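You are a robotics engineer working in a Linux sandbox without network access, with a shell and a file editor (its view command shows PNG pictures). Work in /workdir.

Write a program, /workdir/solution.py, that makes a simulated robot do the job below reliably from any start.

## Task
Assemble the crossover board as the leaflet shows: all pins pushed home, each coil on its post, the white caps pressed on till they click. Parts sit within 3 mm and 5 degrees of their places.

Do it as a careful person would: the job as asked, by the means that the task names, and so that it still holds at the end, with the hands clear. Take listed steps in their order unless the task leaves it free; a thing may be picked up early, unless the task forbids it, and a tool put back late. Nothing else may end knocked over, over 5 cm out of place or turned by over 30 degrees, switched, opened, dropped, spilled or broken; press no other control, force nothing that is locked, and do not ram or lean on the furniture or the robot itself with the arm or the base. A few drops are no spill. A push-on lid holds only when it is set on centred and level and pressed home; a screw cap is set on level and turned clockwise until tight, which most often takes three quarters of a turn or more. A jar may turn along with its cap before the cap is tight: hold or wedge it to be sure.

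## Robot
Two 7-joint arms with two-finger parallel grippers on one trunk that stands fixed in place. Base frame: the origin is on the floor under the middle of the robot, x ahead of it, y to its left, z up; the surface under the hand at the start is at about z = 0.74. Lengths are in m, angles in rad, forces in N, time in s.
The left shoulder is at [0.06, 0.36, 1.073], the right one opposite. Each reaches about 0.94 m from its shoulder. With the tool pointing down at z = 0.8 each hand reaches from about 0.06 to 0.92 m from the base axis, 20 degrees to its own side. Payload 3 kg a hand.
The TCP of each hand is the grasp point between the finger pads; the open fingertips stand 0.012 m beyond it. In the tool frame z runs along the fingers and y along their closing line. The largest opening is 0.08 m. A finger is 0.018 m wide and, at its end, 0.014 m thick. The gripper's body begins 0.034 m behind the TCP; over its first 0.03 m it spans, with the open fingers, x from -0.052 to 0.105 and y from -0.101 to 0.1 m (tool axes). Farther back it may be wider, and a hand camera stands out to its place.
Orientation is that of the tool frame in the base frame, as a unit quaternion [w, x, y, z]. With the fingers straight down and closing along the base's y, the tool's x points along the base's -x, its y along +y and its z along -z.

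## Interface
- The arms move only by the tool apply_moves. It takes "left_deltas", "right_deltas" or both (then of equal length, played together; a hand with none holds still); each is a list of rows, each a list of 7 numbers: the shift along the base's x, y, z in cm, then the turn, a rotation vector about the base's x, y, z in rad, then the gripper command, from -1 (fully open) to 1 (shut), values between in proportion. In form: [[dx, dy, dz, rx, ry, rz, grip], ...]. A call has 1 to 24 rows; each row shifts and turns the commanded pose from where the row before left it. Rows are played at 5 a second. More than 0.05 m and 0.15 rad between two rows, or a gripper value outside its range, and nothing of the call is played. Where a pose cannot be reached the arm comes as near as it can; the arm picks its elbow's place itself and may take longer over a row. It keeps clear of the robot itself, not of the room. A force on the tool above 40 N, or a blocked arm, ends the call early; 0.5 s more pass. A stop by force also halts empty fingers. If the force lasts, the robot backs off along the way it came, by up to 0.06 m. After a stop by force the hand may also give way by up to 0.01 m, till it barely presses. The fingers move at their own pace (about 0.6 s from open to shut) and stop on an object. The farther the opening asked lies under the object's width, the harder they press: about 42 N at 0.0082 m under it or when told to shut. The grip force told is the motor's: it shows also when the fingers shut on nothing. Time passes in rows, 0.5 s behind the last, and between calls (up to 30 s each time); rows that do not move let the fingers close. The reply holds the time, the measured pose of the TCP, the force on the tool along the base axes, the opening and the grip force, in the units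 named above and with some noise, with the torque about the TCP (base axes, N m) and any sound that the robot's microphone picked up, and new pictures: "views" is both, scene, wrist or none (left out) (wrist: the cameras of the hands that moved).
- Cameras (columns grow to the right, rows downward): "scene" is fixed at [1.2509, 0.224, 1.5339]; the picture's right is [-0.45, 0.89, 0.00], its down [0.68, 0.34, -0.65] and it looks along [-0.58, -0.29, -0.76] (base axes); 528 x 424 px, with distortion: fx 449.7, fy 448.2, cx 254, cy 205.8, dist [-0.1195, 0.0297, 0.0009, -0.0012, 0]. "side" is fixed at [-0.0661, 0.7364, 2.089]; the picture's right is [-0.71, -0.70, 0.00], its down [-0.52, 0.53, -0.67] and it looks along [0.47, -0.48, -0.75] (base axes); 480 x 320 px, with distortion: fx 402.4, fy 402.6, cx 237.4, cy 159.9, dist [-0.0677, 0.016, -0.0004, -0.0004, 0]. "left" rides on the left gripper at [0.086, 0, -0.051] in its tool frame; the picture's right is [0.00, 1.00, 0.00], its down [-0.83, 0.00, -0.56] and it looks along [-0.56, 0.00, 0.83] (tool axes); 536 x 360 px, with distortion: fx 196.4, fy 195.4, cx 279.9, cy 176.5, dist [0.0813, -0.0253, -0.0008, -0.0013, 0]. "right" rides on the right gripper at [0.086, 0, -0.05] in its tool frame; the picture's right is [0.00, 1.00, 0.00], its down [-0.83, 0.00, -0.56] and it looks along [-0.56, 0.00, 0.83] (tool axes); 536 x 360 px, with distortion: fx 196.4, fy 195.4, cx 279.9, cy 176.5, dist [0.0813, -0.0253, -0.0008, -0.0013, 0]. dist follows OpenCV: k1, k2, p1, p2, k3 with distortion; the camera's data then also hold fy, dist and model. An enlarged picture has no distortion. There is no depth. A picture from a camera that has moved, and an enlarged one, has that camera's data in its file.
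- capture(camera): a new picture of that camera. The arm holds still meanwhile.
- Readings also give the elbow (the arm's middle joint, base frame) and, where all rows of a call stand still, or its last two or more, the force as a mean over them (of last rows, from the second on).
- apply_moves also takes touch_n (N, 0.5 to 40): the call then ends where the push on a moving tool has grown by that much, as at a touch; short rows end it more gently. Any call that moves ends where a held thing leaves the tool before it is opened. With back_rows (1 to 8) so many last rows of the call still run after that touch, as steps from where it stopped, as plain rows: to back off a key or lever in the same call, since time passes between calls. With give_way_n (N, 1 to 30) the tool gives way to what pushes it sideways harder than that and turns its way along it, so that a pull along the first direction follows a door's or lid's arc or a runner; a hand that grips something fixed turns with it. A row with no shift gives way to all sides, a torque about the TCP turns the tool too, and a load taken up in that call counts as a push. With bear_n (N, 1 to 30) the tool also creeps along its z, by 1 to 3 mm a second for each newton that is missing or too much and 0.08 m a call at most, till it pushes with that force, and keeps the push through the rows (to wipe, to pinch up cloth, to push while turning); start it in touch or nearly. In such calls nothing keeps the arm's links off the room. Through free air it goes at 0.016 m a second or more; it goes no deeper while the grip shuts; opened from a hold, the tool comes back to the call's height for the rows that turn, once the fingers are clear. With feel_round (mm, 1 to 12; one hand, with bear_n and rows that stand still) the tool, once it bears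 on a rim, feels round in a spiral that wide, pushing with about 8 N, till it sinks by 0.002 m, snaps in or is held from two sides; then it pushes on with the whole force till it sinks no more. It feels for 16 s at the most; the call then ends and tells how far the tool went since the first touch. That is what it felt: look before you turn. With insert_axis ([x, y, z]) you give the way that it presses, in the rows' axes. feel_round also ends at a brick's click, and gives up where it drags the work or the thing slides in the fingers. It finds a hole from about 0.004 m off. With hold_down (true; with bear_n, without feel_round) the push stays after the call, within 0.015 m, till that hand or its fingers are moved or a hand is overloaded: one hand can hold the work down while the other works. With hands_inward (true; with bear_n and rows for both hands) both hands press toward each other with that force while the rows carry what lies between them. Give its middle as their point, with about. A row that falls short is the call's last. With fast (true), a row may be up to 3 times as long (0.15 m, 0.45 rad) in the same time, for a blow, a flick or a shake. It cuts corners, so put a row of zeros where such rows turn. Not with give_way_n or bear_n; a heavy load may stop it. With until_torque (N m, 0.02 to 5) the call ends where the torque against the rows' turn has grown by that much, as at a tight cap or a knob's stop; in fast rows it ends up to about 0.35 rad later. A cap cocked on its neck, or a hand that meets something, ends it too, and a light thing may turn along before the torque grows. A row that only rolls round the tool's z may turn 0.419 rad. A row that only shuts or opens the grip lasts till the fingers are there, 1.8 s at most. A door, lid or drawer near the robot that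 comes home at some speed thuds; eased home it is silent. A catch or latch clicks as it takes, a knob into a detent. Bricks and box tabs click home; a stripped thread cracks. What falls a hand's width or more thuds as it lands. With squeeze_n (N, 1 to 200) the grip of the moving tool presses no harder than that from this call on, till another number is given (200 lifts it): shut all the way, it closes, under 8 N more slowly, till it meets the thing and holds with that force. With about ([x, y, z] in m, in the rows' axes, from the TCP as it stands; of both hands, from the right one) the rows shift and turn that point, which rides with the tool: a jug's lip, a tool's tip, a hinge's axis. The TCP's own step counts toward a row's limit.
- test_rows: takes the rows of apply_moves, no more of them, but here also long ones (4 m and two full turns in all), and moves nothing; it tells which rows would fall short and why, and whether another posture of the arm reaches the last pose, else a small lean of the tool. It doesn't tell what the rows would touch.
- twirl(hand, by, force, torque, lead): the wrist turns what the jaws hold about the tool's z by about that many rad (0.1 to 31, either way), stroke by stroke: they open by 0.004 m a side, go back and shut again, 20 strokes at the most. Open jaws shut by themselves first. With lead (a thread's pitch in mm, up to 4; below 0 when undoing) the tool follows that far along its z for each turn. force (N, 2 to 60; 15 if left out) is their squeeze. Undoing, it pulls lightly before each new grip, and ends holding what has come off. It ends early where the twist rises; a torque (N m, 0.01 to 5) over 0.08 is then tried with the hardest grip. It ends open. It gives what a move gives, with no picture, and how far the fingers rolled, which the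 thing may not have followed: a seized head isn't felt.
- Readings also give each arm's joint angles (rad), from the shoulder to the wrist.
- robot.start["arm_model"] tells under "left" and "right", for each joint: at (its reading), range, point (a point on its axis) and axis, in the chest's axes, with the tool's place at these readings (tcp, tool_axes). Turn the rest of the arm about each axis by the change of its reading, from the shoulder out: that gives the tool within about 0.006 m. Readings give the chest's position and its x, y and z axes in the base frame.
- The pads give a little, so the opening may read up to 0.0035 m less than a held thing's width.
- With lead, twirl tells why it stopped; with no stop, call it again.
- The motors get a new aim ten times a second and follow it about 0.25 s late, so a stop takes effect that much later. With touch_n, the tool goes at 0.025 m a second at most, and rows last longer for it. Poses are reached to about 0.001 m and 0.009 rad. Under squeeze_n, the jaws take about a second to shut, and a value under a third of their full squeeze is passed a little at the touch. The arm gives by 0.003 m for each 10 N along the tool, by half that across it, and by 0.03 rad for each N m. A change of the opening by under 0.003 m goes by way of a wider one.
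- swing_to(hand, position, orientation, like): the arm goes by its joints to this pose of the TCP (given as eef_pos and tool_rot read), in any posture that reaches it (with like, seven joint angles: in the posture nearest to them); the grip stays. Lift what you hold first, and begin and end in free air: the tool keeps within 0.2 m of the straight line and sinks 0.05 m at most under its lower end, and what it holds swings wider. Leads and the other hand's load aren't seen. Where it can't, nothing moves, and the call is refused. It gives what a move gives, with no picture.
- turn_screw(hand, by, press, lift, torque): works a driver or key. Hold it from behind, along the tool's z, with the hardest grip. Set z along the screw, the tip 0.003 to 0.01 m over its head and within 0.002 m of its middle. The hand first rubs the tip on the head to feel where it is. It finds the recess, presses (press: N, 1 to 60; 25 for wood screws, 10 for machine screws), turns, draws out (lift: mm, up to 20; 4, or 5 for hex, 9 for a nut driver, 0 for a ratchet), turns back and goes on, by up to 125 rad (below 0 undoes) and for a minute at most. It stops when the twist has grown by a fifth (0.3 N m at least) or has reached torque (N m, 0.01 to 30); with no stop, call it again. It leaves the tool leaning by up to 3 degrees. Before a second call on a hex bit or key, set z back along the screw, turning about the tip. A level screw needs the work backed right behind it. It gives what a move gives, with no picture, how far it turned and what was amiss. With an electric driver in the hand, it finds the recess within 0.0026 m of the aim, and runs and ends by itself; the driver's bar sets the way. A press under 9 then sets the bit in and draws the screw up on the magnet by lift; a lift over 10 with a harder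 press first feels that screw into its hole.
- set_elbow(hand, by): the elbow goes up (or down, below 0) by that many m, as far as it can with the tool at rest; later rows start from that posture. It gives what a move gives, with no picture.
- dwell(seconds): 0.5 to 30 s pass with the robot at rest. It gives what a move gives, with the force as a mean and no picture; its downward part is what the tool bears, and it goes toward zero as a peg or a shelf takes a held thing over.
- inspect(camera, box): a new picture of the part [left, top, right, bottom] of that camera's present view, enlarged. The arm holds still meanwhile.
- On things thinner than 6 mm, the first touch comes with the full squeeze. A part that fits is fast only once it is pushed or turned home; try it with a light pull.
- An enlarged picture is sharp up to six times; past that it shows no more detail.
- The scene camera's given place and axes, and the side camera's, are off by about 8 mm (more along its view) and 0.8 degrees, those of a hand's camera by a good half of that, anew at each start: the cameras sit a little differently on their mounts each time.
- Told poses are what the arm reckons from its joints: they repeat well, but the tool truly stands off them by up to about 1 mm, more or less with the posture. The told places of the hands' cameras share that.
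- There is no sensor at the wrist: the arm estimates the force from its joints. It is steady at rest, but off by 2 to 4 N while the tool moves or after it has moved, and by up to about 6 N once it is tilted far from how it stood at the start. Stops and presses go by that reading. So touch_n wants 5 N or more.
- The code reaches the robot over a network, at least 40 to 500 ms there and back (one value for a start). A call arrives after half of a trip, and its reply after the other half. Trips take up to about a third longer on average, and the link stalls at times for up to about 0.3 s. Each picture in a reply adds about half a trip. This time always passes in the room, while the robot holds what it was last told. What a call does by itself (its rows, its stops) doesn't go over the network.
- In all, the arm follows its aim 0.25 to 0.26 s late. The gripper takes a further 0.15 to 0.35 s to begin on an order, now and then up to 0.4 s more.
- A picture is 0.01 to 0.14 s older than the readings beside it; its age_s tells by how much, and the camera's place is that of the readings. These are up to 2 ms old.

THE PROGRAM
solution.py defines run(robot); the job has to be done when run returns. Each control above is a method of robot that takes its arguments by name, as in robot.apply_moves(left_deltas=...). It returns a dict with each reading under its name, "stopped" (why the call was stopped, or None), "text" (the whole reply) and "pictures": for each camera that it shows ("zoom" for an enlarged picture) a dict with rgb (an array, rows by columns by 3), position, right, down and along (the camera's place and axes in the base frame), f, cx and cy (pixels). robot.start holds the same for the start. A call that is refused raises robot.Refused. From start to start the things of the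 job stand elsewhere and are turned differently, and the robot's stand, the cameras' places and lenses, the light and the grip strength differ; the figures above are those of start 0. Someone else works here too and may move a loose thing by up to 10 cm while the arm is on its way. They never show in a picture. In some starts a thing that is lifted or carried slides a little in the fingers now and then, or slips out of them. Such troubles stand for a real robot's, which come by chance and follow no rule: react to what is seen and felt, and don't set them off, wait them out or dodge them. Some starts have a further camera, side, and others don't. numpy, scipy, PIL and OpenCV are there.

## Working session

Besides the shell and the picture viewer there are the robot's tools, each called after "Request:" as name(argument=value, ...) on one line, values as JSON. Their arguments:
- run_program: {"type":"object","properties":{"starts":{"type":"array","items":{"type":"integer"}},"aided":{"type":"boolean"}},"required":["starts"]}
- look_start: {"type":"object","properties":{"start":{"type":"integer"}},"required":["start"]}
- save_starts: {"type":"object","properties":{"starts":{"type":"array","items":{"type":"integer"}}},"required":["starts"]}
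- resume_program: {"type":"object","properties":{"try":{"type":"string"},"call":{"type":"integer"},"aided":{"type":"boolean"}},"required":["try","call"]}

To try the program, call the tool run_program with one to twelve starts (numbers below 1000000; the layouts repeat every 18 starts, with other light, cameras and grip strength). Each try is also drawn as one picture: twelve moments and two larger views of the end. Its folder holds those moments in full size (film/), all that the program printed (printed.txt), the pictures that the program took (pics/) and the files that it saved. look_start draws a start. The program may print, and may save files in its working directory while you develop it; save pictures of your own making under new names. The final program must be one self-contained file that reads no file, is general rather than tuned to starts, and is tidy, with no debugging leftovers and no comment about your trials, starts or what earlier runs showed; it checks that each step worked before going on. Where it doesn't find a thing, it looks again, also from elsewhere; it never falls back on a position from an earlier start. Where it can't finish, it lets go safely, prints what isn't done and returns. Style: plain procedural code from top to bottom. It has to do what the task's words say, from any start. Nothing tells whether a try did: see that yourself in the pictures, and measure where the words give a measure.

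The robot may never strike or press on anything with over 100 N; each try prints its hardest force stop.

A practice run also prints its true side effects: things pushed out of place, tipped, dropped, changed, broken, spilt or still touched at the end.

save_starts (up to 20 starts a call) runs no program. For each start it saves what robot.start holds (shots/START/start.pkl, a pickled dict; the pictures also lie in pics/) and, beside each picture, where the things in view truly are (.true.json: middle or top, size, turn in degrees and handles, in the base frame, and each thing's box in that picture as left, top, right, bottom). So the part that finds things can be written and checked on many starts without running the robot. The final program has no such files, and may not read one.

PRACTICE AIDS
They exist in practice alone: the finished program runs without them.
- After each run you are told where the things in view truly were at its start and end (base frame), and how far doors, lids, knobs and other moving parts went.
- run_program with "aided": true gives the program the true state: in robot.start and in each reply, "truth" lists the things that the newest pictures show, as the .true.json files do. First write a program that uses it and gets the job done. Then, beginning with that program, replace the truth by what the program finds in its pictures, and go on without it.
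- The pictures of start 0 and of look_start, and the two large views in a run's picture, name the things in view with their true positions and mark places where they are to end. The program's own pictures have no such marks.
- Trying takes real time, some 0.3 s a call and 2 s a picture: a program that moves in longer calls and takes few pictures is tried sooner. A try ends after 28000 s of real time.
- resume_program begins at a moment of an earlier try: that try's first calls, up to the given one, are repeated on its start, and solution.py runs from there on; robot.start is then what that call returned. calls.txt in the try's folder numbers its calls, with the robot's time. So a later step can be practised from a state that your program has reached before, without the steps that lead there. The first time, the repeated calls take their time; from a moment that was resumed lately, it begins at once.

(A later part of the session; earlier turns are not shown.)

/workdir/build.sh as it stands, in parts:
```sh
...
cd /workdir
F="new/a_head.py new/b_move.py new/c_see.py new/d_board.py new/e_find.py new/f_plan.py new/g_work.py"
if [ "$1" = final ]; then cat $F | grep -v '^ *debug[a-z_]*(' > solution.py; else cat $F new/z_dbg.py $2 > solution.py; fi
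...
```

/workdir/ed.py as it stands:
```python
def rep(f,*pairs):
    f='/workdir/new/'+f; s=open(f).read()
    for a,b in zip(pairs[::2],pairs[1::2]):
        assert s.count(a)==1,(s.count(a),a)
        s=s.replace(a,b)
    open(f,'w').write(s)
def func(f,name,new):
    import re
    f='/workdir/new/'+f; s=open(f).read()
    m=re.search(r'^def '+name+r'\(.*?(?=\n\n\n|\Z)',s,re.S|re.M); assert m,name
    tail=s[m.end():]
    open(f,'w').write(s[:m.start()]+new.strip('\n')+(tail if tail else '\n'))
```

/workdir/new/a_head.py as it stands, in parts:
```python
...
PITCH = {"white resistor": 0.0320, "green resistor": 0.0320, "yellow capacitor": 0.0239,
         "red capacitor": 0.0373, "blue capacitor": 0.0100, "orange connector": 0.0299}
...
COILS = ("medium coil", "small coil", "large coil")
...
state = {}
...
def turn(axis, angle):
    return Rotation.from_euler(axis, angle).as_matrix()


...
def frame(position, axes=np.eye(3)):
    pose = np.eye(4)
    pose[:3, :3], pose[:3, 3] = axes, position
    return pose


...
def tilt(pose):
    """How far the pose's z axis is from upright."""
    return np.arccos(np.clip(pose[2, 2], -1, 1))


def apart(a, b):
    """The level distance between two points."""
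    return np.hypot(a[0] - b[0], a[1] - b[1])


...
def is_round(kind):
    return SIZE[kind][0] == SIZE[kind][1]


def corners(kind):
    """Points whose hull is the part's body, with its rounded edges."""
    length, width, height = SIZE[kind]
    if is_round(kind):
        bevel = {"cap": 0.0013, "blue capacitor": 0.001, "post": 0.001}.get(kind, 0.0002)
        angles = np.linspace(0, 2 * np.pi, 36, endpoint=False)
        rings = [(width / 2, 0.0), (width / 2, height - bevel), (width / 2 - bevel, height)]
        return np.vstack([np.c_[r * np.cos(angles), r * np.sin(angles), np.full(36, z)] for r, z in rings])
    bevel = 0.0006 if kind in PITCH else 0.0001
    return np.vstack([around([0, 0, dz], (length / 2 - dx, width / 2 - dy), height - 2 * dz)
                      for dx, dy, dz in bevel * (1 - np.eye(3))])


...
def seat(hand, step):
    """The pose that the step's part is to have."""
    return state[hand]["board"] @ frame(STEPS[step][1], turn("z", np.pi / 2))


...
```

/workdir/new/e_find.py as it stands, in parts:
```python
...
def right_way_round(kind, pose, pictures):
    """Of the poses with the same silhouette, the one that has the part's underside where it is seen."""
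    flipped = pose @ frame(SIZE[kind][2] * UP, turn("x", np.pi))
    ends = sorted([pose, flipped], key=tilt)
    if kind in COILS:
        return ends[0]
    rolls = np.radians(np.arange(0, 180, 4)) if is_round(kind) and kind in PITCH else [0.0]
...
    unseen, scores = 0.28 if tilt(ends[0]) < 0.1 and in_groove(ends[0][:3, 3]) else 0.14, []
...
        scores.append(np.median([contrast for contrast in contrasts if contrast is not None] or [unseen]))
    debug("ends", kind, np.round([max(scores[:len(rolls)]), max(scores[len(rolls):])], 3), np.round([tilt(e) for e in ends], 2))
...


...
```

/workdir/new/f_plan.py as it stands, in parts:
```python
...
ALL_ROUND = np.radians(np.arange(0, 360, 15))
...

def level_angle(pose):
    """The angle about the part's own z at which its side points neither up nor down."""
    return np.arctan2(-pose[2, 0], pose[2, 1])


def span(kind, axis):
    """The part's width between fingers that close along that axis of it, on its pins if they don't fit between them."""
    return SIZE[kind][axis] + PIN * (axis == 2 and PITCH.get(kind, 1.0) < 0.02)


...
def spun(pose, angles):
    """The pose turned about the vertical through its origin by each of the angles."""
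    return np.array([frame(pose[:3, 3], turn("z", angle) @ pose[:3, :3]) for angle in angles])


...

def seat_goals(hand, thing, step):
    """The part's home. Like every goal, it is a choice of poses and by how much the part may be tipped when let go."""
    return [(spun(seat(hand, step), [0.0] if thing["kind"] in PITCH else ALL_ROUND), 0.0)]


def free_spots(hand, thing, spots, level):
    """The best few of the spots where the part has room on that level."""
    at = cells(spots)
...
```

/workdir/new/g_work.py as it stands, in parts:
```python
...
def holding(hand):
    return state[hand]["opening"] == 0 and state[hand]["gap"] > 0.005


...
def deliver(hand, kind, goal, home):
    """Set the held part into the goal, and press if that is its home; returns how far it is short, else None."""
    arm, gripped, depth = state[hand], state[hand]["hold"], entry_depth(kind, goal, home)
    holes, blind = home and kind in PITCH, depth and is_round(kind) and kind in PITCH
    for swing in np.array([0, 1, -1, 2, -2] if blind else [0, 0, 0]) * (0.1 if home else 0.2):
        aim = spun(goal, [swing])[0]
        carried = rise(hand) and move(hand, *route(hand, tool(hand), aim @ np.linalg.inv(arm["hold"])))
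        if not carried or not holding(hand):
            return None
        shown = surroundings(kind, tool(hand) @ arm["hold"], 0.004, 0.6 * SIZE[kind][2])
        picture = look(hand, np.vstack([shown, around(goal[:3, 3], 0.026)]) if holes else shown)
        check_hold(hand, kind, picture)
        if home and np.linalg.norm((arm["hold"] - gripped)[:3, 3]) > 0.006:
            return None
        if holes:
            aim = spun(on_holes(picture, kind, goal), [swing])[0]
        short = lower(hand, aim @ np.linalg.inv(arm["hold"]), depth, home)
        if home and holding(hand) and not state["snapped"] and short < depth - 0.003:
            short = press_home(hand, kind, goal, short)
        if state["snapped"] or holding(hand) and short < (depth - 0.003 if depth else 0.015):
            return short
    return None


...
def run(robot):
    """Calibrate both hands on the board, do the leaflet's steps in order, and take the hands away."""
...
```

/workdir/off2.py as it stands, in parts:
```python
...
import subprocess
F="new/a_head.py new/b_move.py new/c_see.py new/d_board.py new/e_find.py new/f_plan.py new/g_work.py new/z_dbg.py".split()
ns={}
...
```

View /workdir/pics/m.png

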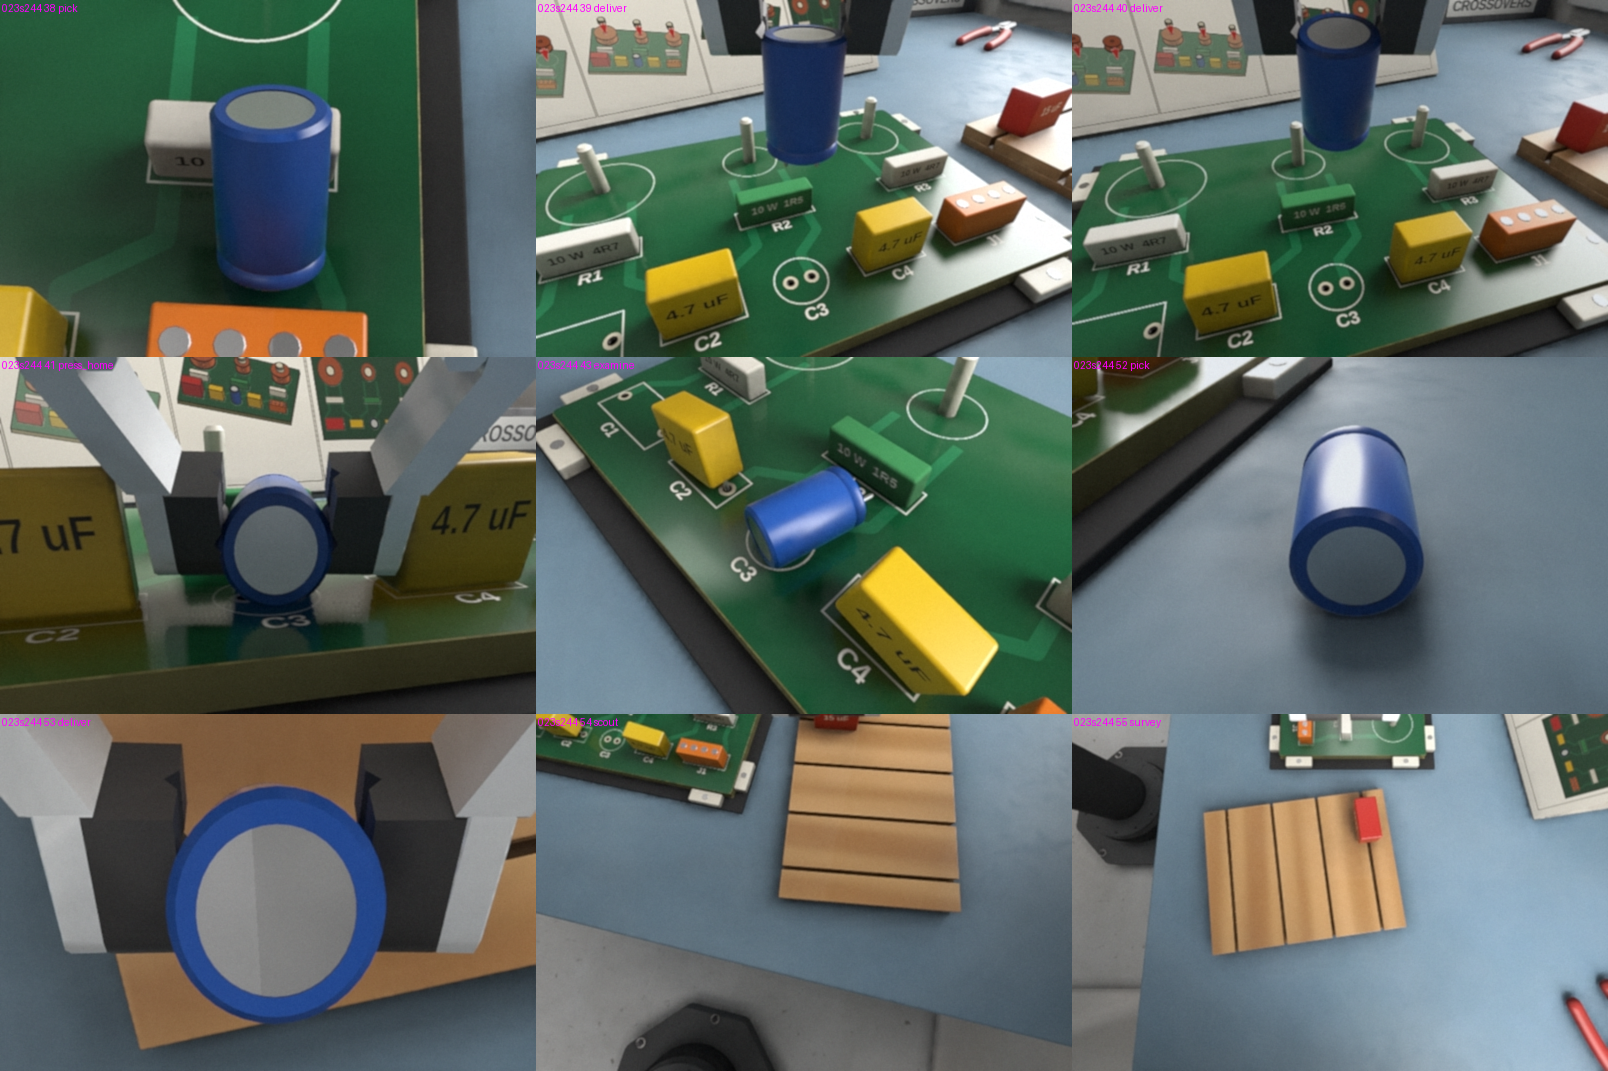

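```bash
cd /workdir; cp -r new new_bak_023; cat mkres.py; grep -h "^\[[0-9]*\] \(touch\|felt\)" runs/02[23]_start*/trace.txt | python3 -c "
import sys,numpy as np
t=[];f=[]
for l in sys.stdin:
    w=l.split()
    if w[1]=='touch': t.append((float(w[2]),w[3]))
    else: f.append((float(l.split('[')[2].split(']')[0].split()[2]),w[-1]))
print(len(t),sorted(x for x in t if x[0]<-1.5)); print(len(f),sorted(x for x in f if x[0]<-1))
"
python3 - <<'E'
from ed import *
func('f_plan.py','seat_goals','''
def seat_goals(hand, thing, step):
    """The part's home. Like every goal, it is a choice of poses and by how much the part may be tipped when let go."""
    if has_hidden_pins(thing["kind"]) and tilt(thing["pose"]) > 0.1:
        return []                             # a groove has to line up its pins first
    return [(spun(seat(hand, step), [0.0] if thing["kind"] in PITCH else ALL_ROUND), 0.0)]
''')
rep('a_head.py','''def corners(kind):
''','''def has_hidden_pins(kind):
    """Whether the part has pins although its body doesn't show which way they run."""
    return is_round(kind) and kind in PITCH


def corners(kind):
''')
rep('e_find.py','if is_round(kind) and kind in PITCH else [0.0]','if has_hidden_pins(kind) else [0.0]')
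rep('g_work.py','depth and is_round(kind) and kind in PITCH','depth and has_hidden_pins(kind)',
'''        if home and holding(hand) and not state["snapped"] and short < depth - 0.003:
''','''        if home and holding(hand) and not state["snapped"] and short < depth - 0.003:
            if short < -0.002 and kind not in COILS:
                return None                   # too deep: the part has turned in the fingers, so don't press
''')
E
sed -n '/^def deliver/,/^def put_down/p' new/g_work.py
```

```text
# mkres.py run:picture 'python to run' -> new/x_res.py (resume harness)
import sys,lg,glob,base64
r,i=sys.argv[1].split(':'); p=lg.load(glob.glob('runs/'+r.replace('s','_start'))[0])[int(i)]
open('new/x_res.py','w').write(f'''

import base64 as _b64
def _run(robot):
    state.clear(); state.update(_pickle.loads(_b64.b64decode({base64.b64encode(p['state'])!r}))); state.update(robot=robot, snapped=False)
    note(robot.start)
    for hand in SIDE: state[hand]["lens"] = robot.capture(camera=hand)["pictures"][hand]
{chr(10).join("    "+l for l in sys.argv[2].split(";;"))}
    for hand in SIDE: park(hand)
''')
print('call',p['call'])
416 [(-3.4, 'False'), (-2.0, 'False'), (-2.0, 'False'), (-1.9, 'False')]
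124 [(-3.7, 'False'), (-1.3, 'False'), (-1.3, 'False'), (-1.1, 'True'), (-1.1, 'True')]
def deliver(hand, kind, goal, home):
    """Set the held part into the goal, and press if that is its home; returns how far it is short, else None."""
    arm, gripped, depth = state[hand], state[hand]["hold"], entry_depth(kind, goal, home)
    holes, blind = home and kind in PITCH, depth and has_hidden_pins(kind)
    for swing in np.array([0, 1, -1, 2, -2] if blind else [0, 0, 0]) * (0.1 if home else 0.2):
        aim = spun(goal, [swing])[0]
        carried = rise(hand) and move(hand, *route(hand, tool(hand), aim @ np.linalg.inv(arm["hold"])))
        if not carried or not holding(hand):
            return None
        shown = surroundings(kind, tool(hand) @ arm["hold"], 0.004, 0.6 * SIZE[kind][2])
        picture = look(hand, np.vstack([shown, around(goal[:3, 3], 0.026)]) if holes else shown)
        check_hold(hand, kind, picture)
        if home and np.linalg.norm((arm["hold"] - gripped)[:3, 3]) > 0.006:
            return None
        if holes:
            aim = spun(on_holes(picture, kind, goal), [swing])[0]
        short = lower(hand, aim @ np.linalg.inv(arm["hold"]), depth, home)
        if home and holding(hand) and not state["snapped"] and short < depth - 0.003:
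            if short < -0.002 and kind not in COILS:
                return None                   # too deep: the part has turned in the fingers, so don't press
            short = press_home(hand, kind, goal, short)
        if state["snapped"] or holding(hand) and short < (depth - 0.003 if depth else 0.015):
            return short
    return None


def put_down(hand):
```

```bash
cd /workdir; python3 - <<'E'
from ed import *
rep('e_find.py','''    rolls = np.radians(np.arange(0, 180, 4)) if has_hidden_pins(kind) else [0.0]
    options = [end @ frame(np.zeros(3), turn("z", roll)) for end in ends for roll in rolls]
''','''    options = ends
    if has_hidden_pins(kind):                 # if they can't be seen, it leans on both: their row is level
        options = [end @ frame(np.zeros(3), turn("z", level_angle(end) + roll))
                   for end in ends for roll in np.radians(np.arange(0, 180, 4))]
''','''np.round([max(scores[:len(rolls)]), max(scores[len(rolls):])], 3)''','''np.round([max(scores[:len(scores)//2]), max(scores[len(scores)//2:])], 3)''')
s=open('new/f_plan.py').read(); i=s.index('def level_angle'); j=s.index('def span'); fn=s[i:j]; open('new/f_plan.py','w').write(s[:i]+s[j:])
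rep('a_head.py','def apart(a, b):',fn+'def apart(a, b):')
E
sed -n '/^def right_way_round/,/^def fit_anyhow/p' new/e_find.py; python3 mkres.py 023s244:34 'state["loose"] = [t for t in state["loose"] if t["kind"] != "blue capacitor"];;_find = globals()["find"]; first = [np.array([0.72, -0.104, 0.84])];;globals()["find"] = lambda kind, seen: _find(kind, first.pop() if first else seen);;do_step("C3"); state["done"].append("C3"); do_step("C1")'; ./build.sh dbg new/x_res.py
```

```text
def right_way_round(kind, pose, pictures):
    """Of the poses with the same silhouette, the one that has the part's underside where it is seen."""
    flipped = pose @ frame(SIZE[kind][2] * UP, turn("x", np.pi))
    ends = sorted([pose, flipped], key=tilt)
    if kind in COILS:
        return ends[0]
    options = ends
    if has_hidden_pins(kind):                 # if they can't be seen, it leans on both: their row is level
        options = [end @ frame(np.zeros(3), turn("z", level_angle(end) + roll))
                   for end in ends for roll in np.radians(np.arange(0, 180, 4))]
    unseen, scores = 0.28 if tilt(ends[0]) < 0.1 and in_groove(ends[0][:3, 3]) else 0.14, []
    for option in options:
        contrasts = [mark_contrast(picture, kind, option) for picture in pictures]
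        scores.append(np.median([contrast for contrast in contrasts if contrast is not None] or [unseen]))
    debug("ends", kind, np.round([max(scores[:len(scores)//2]), max(scores[len(scores)//2:])], 3), np.round([tilt(e) for e in ends], 2))
    return options[int(np.argmax(scores))]


def fit_anyhow(kind, centre, pictures, views):
call 220
1537 solution.py
```

```bash
cd /workdir && ls && ls runs | tail -20 && cat build.sh && cat new/x_res.py | head -80
```

```text
build.sh
cal0.pkl
dev.py
ed.py
final_021.py
lg.py
mkres.py
mont.py
new
new_bak_016
new_bak_017
new_bak_018
new_bak_019
new_bak_020
new_bak_023
off.py
off2.py
pics
runs
shots
sm.py
sol_dbg_013.py
solution.py
src
start0
t1.py
t10.py
t11.py
t12.py
t13.py
t14.py
t15.py
t16.py
t17.py
t18.py
t19.py
t2.py
t20.py
t21.py
t22.py
t23.py
t24.py
t25.py
t26.py
t27.py
t28.py
t29.py
t3.py
t30.py
t31.py
t4.py
t5.py
t6.py
t7.py
t8.py
t9.py
tr.sh
vw.py
022_start306
022_start307
022_start308
022_start309
022_start310
022_start311
022_start312
022_start313
023_start244
023_start245
023_start246
023_start247
023_start248
023_start249
023_start250
023_start251
023_start252
023_start253
023_start254
023_start255
#!/bin/bash
# build.sh [dbg|final] [extra test file]
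cd /workdir
F="new/a_head.py new/b_move.py new/c_see.py new/d_board.py new/e_find.py new/f_plan.py new/g_work.py"
if [ "$1" = final ]; then cat $F | grep -v '^ *debug[a-z_]*(' > solution.py; else cat $F new/z_dbg.py $2 > solution.py; fi
python3 -c "import ast;ast.parse(open('solution.py').read())" && wc -l solution.py


import base64 as _b64
def _run(robot):
    state.clear(); state.update(_pickle.loads(_b64.b64decode(b'gASVqw0AAAAAAAB9lCiMBGRvbmWUXZQojAJSMZSMAlIylIwCUjOUjAJDMpSMAkM0lIwCSjGUZYwFbG9vc2WUXZQofZQojARraW5klIwKbGFyZ2UgY29pbJSMBHBvc2WUjBZudW1weS5fY29yZS5tdWx0aWFycmF5lIwMX3JlY29uc3RydWN0lJOUjAVudW1weZSMB25kYXJyYXmUk5RLAIWUQwFilIeUUpQoSwFLBEsEhpRoEowFZHR5cGWUk5SMAmY4lImIh5RSlChLA4wBPJROTk5K/////0r/////SwB0lGKJQ4AAAAAAAACwPAAAAAAAAPC/AAAAAAAAAAA5knZOaFvqPwAAAAAAAPA/AAAAAAAAsDwAAAAAAAAAAJLQsGbQRtA/AAAAAAAAAAAAAAAAAAAAAAAAAAAAAPA/1G+kTeuz5z8AAAAAAAAAAAAAAAAAAAAAAAAAAAAAAAAAAAAAAADwP5R0lGKMBHN1cmWUaA+MBnNjYWxhcpSTlGgeQwgAAAAAAADwP5SGlFKUjAVzaGFyZZRoKHV9lChoDIwLbWVkaXVtIGNvaWyUaA5oEWgUSwCFlGgWh5RSlChLAUsESwSGlGgeiUOAAAAAAAAAsDwAAAAAAADwvwAAAAAAAAAA6U20uB/Q5z8AAAAAAADwPwAAAAAAALA8AAAAAAAAAABtLje9GmXNPwAAAAAAAAAAAAAAAAAAAAAAAAAAAADwP9RvpE3rs+c/AAAAAAAAAAAAAAAAAAAAAAAAAAAAAAAAAAAAAAAA8D+UdJRiaCNoJWgeQwgAAAAAAADwP5SGlFKUaCloNHV9lChoDIwDY2FwlGgOaBFoFEsAhZRoFoeUUpQoSwFLBEsEhpRoHolDgAAAAAAAALA8AAAAAAAA8L8AAAAAAAAAAH9gBhpsM+Q/AAAAAAAA8D8AAAAAAACwPAAAAAAAAAAAoYa7gPbexD8AAAAAAAAAAAAAAAAAAAAAAAAAAAAA8D/Ub6RN67PnPwAAAAAAAAAAAAAAAAAAAAAAAAAAAAAAAAAAAAAAAPA/lHSUYmgjaCVoHkMIAAAAAAAA8D+UhpRSlGgpaD91fZQoaAxoNmgOaBFoFEsAhZRoFoeUUpQoSwFLBEsEhpRoHolDgAAAAAAAALA8AAAAAAAA8L8AAAAAAAAAAOLfchhbYOc/AAAAAAAA8D8AAAAAAACwPAAAAAAAAAAAbAEY1v7m0j8AAAAAAAAAAAAAAAAAAAAAAAAAAAAA8D/Ub6RN67PnPwAAAAAAAAAAAAAAAAAAAAAAAAAAAAAAAAAAAAAAAPA/lHSUYmgjaCVoHkMIAAAAAAAA8D+UhpRSlGgpaEl1fZQoaAxoNmgOaBFoFEsAhZRoFoeUUpQoSwFLBEsEhpRoHolDgAAAAAAAALA8AAAAAAAA8L8AAAAAAAAAAHCgSVY1V+U/AAAAAAAA8D8AAAAAAACwPAAAAAAAAAAANuYWOwqP1j8AAAAAAAAAAAAAAAAAAAAAAAAAAAAA8D/Ub6RN67PnPwAAAAAAAAAAAAAAAAAAAAAAAAAAAAAAAAAAAAAAAPA/lHSUYmgjaCVoHkMIAAAAAAAA8D+UhpRSlGgpaFN1fZQoaAyMCnNtYWxsIGNvaWyUaA5oEWgUSwCFlGgWh5RSlChLAUsESwSGlGgeiUOAAAAAAAAAsDwAAAAAAADwvwAAAAAAAAAA2UE9COoY6T8AAAAAAADwPwAAAAAAALA8AAAAAAAAAABavzh9zlHVPwAAAAAAAAAAAAAAAAAAAAAAAAAAAADwP9RvpE3rs+c/AAAAAAAAAAAAAAAAAAAAAAAAAAAAAAAAAAAAAAAA8D+UdJRiaCNoJWgeQwhQ+qRP+qTvP5SGlFKUaCloXnV9lChoDIwNcmVkIGNhcGFjaXRvcpRoDmgRaBRLAIWUaBaHlFKUKEsBSwRLBIaUaB6JQ4C3y7qnwNLBv+KkZrYxsO+/AAAA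AAAAAADWJcCT9lHoP+OkZrYxsO8/uMu6p8DSwb8AAAAAAAAAANU/6+e/tcu/AAAAAAAAAAAAAAAAAAAAAAAAAAAAAPA/eI+y3eA06D8AAAAAAAAAAAAAAAAAAAAAAAAAAAAAAAAAAAAAAADwP5R0lGJoI2glaB5DCO/u7u7u7u4/lIaUUpRoKWhpdWWMBWJsb2NrlGgRaBRLAIWUaBaHlFKUKEsBSwRLBIaUaB6JQ4A44ALU4ULCv1GFgvkzrO+/AAAAAAAAAAAbSfQlgBrmP1GFgvkzrO8/OOAC1OFCwr8AAAAAAAAAAK4KexSR9dC/AAAAAAAAAAAAAAAAAAAAAAAAAAAAAPA/KAIbb86x5z8AAAAAAAAAAAAAAAAAAAAAAAAAAAAAAAAAAAAAAADwP5R0lGKMBGxlZnSUfZQoaA5oEWgUSwCFlGgWh5RSlChLAUsESwSGlGgeiUOAFokkct7/778zzaFtEl5wP+mHf+R1ZnC/l5APejar3j/ph3/kdWZwP67VVgfr/+8/IzVVO31RYL8Wak3zjlPYPzPNoW0SXnA/+R/MFgtzYL+u1VYH6//vvwKaCBueXu8/AAAAAAAAAAAAAAAAAAAAAAAAAAAAAAAAAAAAAAAA8D+UdJRijANnYXCURz+0YKpkwvg4jAVlbGJvd5RoEWgUSwCFlGgWh5RSlChLAUsDhZRoHolDGPs6cM6I0q4/b/CFyVTB2D8gQfFjzF32P5R0lGKMA2FpbZRoEWgUSwCFlGgWh5RSlChLAUsDSwOGlGgeiUNIAAAAAAAA8L8AAAAAAAAAAAAAAAAAAAAAAAAAAAAAAAAAAAAAAADwPwAAAAAAAAAAAAAAAAAAAAAAAAAAAAAAAAAAAAAAAPC/lHSUYowHb3BlbmluZ5RHP7R64UeuFHuMBW1vdW50lGgRaBRLAIWUaBaHlFKUKEsBSwaFlGgeiUMwZ6/dLLCtdb/JmjE+D2NEvzHvI/pMPGa/K1ejZj7Agr9nexo0xnBaP2ttloBG9oK/lHSUYowEbG9hZJRoEWgUSwCFlGgWh5RSlChLAUsASwOGlGgeiUMAlHSUYowFYm9hcmSUaBFoFEsAhZRoFoeUUpQoSwFLBEsEhpRoHolDgCpYBN52/+8/vQieapxrh78AAAAAAAAAADzXz3Uxzuc/vQieapxrhz8qWATedv/vPwAAAAAAAAAAxtm6OOONcL8AAAAAAAAAAAAAAAAAAAAAAAAAAAAA8D8PT/TagiLoPwAAAAAAAAAAAAAAAAAAAAAAAAAAAAAAAAAAAAAAAPA/lHSUYowEZ2FpbpRoEWgUSwCFlGgWh5RSlChLAUsDhZRoG4wCZjSUiYiHlFKUKEsDaB9OTk5K/////0r/////SwB0lGKJQwx/o2w/AACAP4fyij+UdJRijAdsZWFmbGV0lGglaB5DCCUGgZVDi+w/lIaUUpRoJWgeQwiKQWDl0CLLP5SGlFKUhpR1jAVyaWdodJR9lChoDmgRaBRLAIWUaBaHlFKUKEsBSwRLBIaUaB6JQ4DbFJ6CKHHsv1Yl6ZpVgNe/QhgSdAGM0b+2hHzQs1nnP/oefj5Th9a/+8AukqTD7T+iMJGtwce6v3xhMlUwKrm/okGy84fH0j8w8Nd7uu1sP+HysuRXl+6/cM6I0t7g7T8AAAAAAAAAAAAAAAAAAAAAAAAAAAAAAAAAAAAAAADwP5R0lGJoeUc/b/Lkjopx3mh6aBFoFEsAhZRoFoeUUpQoSwFLA4WUaB6JQxhvEoPAyqHVP8HKoUW2882/CtejcD0K8z+UdJRiaIFoEWgUSwCFlGgWh5RSlChLAUsDSwOGlGgeiUNIk4yh1IF67L9zWftD90TXvzbWA7BvntG/wP6sKOg61r8mqfabWc/tPx2nqnqdgbu/Mrq6lc3p0j8AAAAAAAAAALgJL9Qdku6/lHSUYmiIRz9wYk3S8an8aIloEWgUSwCFlGgWh5RSlChLAUsGhZRoHolDMDnrGHHbHlU/phlJzdS9aL89OvDyGH+AP8dhNTq+Jmu/+KOn25zXcz/REz/KJRhnv5R0lGJokGgRaBRLAIWUaBaHlFKUKEsBSwBLA4aUaB6JaJV0lGJol2gRaBRLAIWUaBaHlFKUKEsBSwRLBIaUaB6JQ4CqRGQ4+P/vP+dEFpJOUGa/AAAAAAAAAABrdH3kQ+LnP+dEFpJOUGY/qkRkOPj/7z8AAAAAAAAAAMHMJEToGnO/AAAAAAAAAAAAAAAAAAAAAAAAAAAAAPA/Y+Fq/GUg6D8AAAAAAAAAAAAAAAAAAAAAAAAAAAAAAAAAAAAAAADwP5R0lGJonmgRaBRLAIWUaBaHlFKUKEsBSwOFlGiliUMM1tFmPyMsdz8AAIQ/lHSUYmipaCVoHkMIFtnO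91Pj7T+UhpRSlGglaB5DCJLtfD81Xsq/lIaUUpSGlIwFd2lkdGiUaCVoHkMINBE2PL1Slj+UhpRSlIwEaG9sZJRoEWgUSwCFlGgWh5RSlChLAUsESwSGlGgeiUOAyjt/Zp6g5r/LO39mnqDmP/Y1Rl+1lxg8AFCumfW3Gr/KO39mnqDmP8w7f2aeoOY/8LYDcsb1DjwAAAAAAAAAAPBkzeZ7AxW8ENvdQuxK7bsAAAAAAADwv0DqCynZlY0/AAAAAAAAAAAAAAAAAAAAAAAAAAAAAAAAAAAAAAAA8D+UdJRidXUu'))); state.update(robot=robot, snapped=False)
    note(robot.start)
    for hand in SIDE: state[hand]["lens"] = robot.capture(camera=hand)["pictures"][hand]
    state["loose"] = [t for t in state["loose"] if t["kind"] != "blue capacitor"]
    _find = globals()["find"]; first = [np.array([0.72, -0.104, 0.84])]
    globals()["find"] = lambda kind, seen: _find(kind, first.pop() if first else seen)
    do_step("C3"); state["done"].append("C3"); do_step("C1")
    for hand in SIDE: park(hand)
```

Request:
resume_program(try="023_start244", call=220, aided=true)

```text
start 244: the program ran to its end; ended at 515 s after 168 calls; force stops 0; side effects: none; picture: runs/024_start244/film.png
truly, at the start (base frame, m): large coil middle [0.823, 0.254, 0.751], turned -66.0 degrees; small coil middle [0.785, 0.333, 0.751], turned -119.0 degrees; medium coil middle [0.745, 0.23, 0.751], turned -94.0 degrees; white resistor middle [0.609, -0.237, 0.76], turned -82.0 degrees; green resistor middle [0.67, -0.305, 0.76], turned -82.0 degrees; white resistor middle [0.62, -0.312, 0.76], turned -82.0 degrees; red capacitor middle [0.758, -0.216, 0.768], turned -82.0 degrees; yellow capacitor middle [0.659, -0.23, 0.765], turned -82.0 degrees; blue capacitor middle [0.769, -0.291, 0.769], turned -82.0 degrees; yellow capacitor middle [0.719, -0.298, 0.765], turned -82.0 degrees; orange connector middle [0.708, -0.223, 0.761], turned -82.0 degrees; coil cap middle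 [0.63, 0.165, 0.746], turned -88.0 degrees; coil cap middle [0.731, 0.296, 0.746], turned -76.0 degrees; coil cap middle [0.668, 0.354, 0.746], turned -55.0 degrees; kitting block middle [0.689, -0.264, 0.748], turned -82.0 degrees; crossover board middle [0.745, -0.005, 0.764], turned -90.0 degrees
truly, at the end (base frame, m): large coil middle [0.823, 0.254, 0.751], turned -66.0 degrees; small coil middle [0.785, 0.333, 0.751], turned -119.0 degrees; medium coil middle [0.745, 0.23, 0.751], turned -94.0 degrees; white resistor middle [0.737, -0.095, 0.758], turned -90.0 degrees; green resistor middle [0.737, -0.005, 0.758], turned -90.0 degrees; white resistor middle [0.737, 0.085, 0.758], turned -90.0 degrees; red capacitor middle [0.691, 0.093, 0.766], turned -90.0 degrees; yellow capacitor middle [0.691, 0.041, 0.762], turned -90.0 degrees; blue capacitor middle [0.691, -0.002, 0.767], turned -90.0 degrees; yellow capacitor middle [0.691, -0.046, 0.762], turned -90.0 degrees; orange connector middle [0.691, -0.101, 0.758], turned -90.0 degrees; coil cap middle [0.63, 0.165, 0.746], turned -88.0 degrees; coil cap middle [0.731, 0.296, 0.746], turned -76.0 degrees; coil cap middle [0.668, 0.354, 0.746], turned -55.0 degrees; kitting block middle [0.69, -0.264, 0.748], turned -82.0 degrees
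```

```bash
cd /workdir && grep -v '^   \.' runs/024_start244/trace.txt | cut -c1-200 | head -60; cat runs/024_start244/printed.txt | head; ./build.sh final; awk 'length>120' solution.py | head; grep -in 'debug\|trial\|pickle\|open(' solution.py | head; cp solution.py final_025.py
```

```text
[4] block [0.8614 0.2502] 144.5 95.9
[4] blockfit [0.8635 0.2504] 142.8 0.11
[4] seen p0 red ca 0.760 -0.216 q0.86; blue c 0.721 -0.104 q0.72?
[15] ends blue capacitor [0.14  0.141] [0.59 2.55]
[15] examined p1 blue capacitor [ 0.7231 -0.1031  0.7735] z [-0.56 -0.03 -0.83] x [-0.77  0.4   0.5 ] q0.94 err=[ 6.  -1.   6.4] true yaw -87.0 tilt 34
[20] plan lyin y left blue capacitor [ 0.714 -0.104  0.771] tw-0.67 lean24 roll0 -> [ 0.595 -0.025  0.758] tw0.16 lean-32 roll0 tilt90 [2.8, 2.7]
[25] near p4 [0.  0.8 0. ] 3.0deg q0.79 err=[ 6.  -0.5  6.4] true yaw -87.0 tilt 34
[39] hold p5 [ 0.  -0.5  0.9] 0.0deg q0.80 gap0.0207 err=[ 5.2 -5.7  0. ] true yaw -134.0 tilt 90
[42] touch -0.5 False
[55] seen p6 blue c 0.594 -0.038 q0.61?
[67] ends blue capacitor [0.036 0.266] [1.57 1.57]
[67] examined p7 blue capacitor [ 0.5955 -0.0369  0.7513] z [ 0.72 -0.7  -0.  ] x [0.43 0.44 0.79] q0.93 err=[ 2.  -0.5  0.3] true yaw -135.0 tilt 90
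[68] plan stan y right blue capacitor [ 0.595 -0.037  0.758] tw-1.32 lean-48 roll-0 -> [ 0.606 -0.232  0.773] tw-1.00 lean42 roll-0 tilt0 [3.3]
[79] near p10 [ 0.2 -0.7  0. ] -0.3deg q0.99 err=[ 2.2 -1.3  0.3] true yaw -135.0 tilt 90
[98] hold p11 [ 0.   0.5 -0.3] 0.0deg q0.69 gap0.0207 err=[ 1.7 -0.5  0.5] true yaw -80.0 tilt 1
[100] touch 0.4 False
[113] seen p12 blue c 0.611 -0.236 q1.00
[125] ends blue capacitor [0.28  0.136] [0.   3.14]
[125] examined p13 blue capacitor [ 0.6111 -0.2365  0.7734] z [0. 0. 1.] x [-0.14  0.99  0.  ] q0.75 err=[ 1.1 -0.5  0.9] true yaw -80.0 tilt 0
[126] plan seat y right blue capacitor [ 0.611 -0.236  0.771] tw0.71 lean-0 roll0 -> [ 0.693 -0.003  0.768] tw0.27 lean-0 roll0 tilt0 [0.3]
[129] near p16 [0.5 0.5 0. ] 0.0deg q0.79 err=[1.7 0.  0.9] true yaw -80.0 tilt 0
[135] hold p17 [-0.  -1.   0.6] 0.0deg q0.92 gap0.0211 err=[ 1.9 -0.7  0.7] true yaw -88.0 tilt 0
[135] holes [[-0.07, -0.52, 0.0], [-0.13, -0.55, 0.0]]
[140] touch 5.5 False
[141] felt [0.1 0.2 0.3] True
[148] block [ 0.6909 -0.264 ] 98.2 1.8
[148] blockfit [ 0.6907 -0.265 ] 98.2 1.0
[148] seen p18 red ca 0.759 -0.217 q0.97
[149] plan seat y right red capacitor [ 0.759 -0.217  0.771] tw1.52 lean-0 roll0 -> [0.693 0.092 0.768] tw0.95 lean-0 roll0 tilt0 [0.3]
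[153] near p19 [0.3 0.6 0. ] -0.3deg q1.00 err=[ 1.4 -0.4  0.9] true yaw -82.0 tilt 0
[158] hold p20 [ 0.  -1.1  0.1] 0.0deg q0.87 gap0.0215 err=[ 2.2 -0.3  0.1] true yaw -90.0 tilt 0
[158] holes [[-0.05, -0.35, 0.0], [-0.17, -0.59, 0.0]]
[163] touch 4.8 False
[164] felt [-0.1  0.4 -0.6] True
[168] END 515.4 7
1444 solution.py
```

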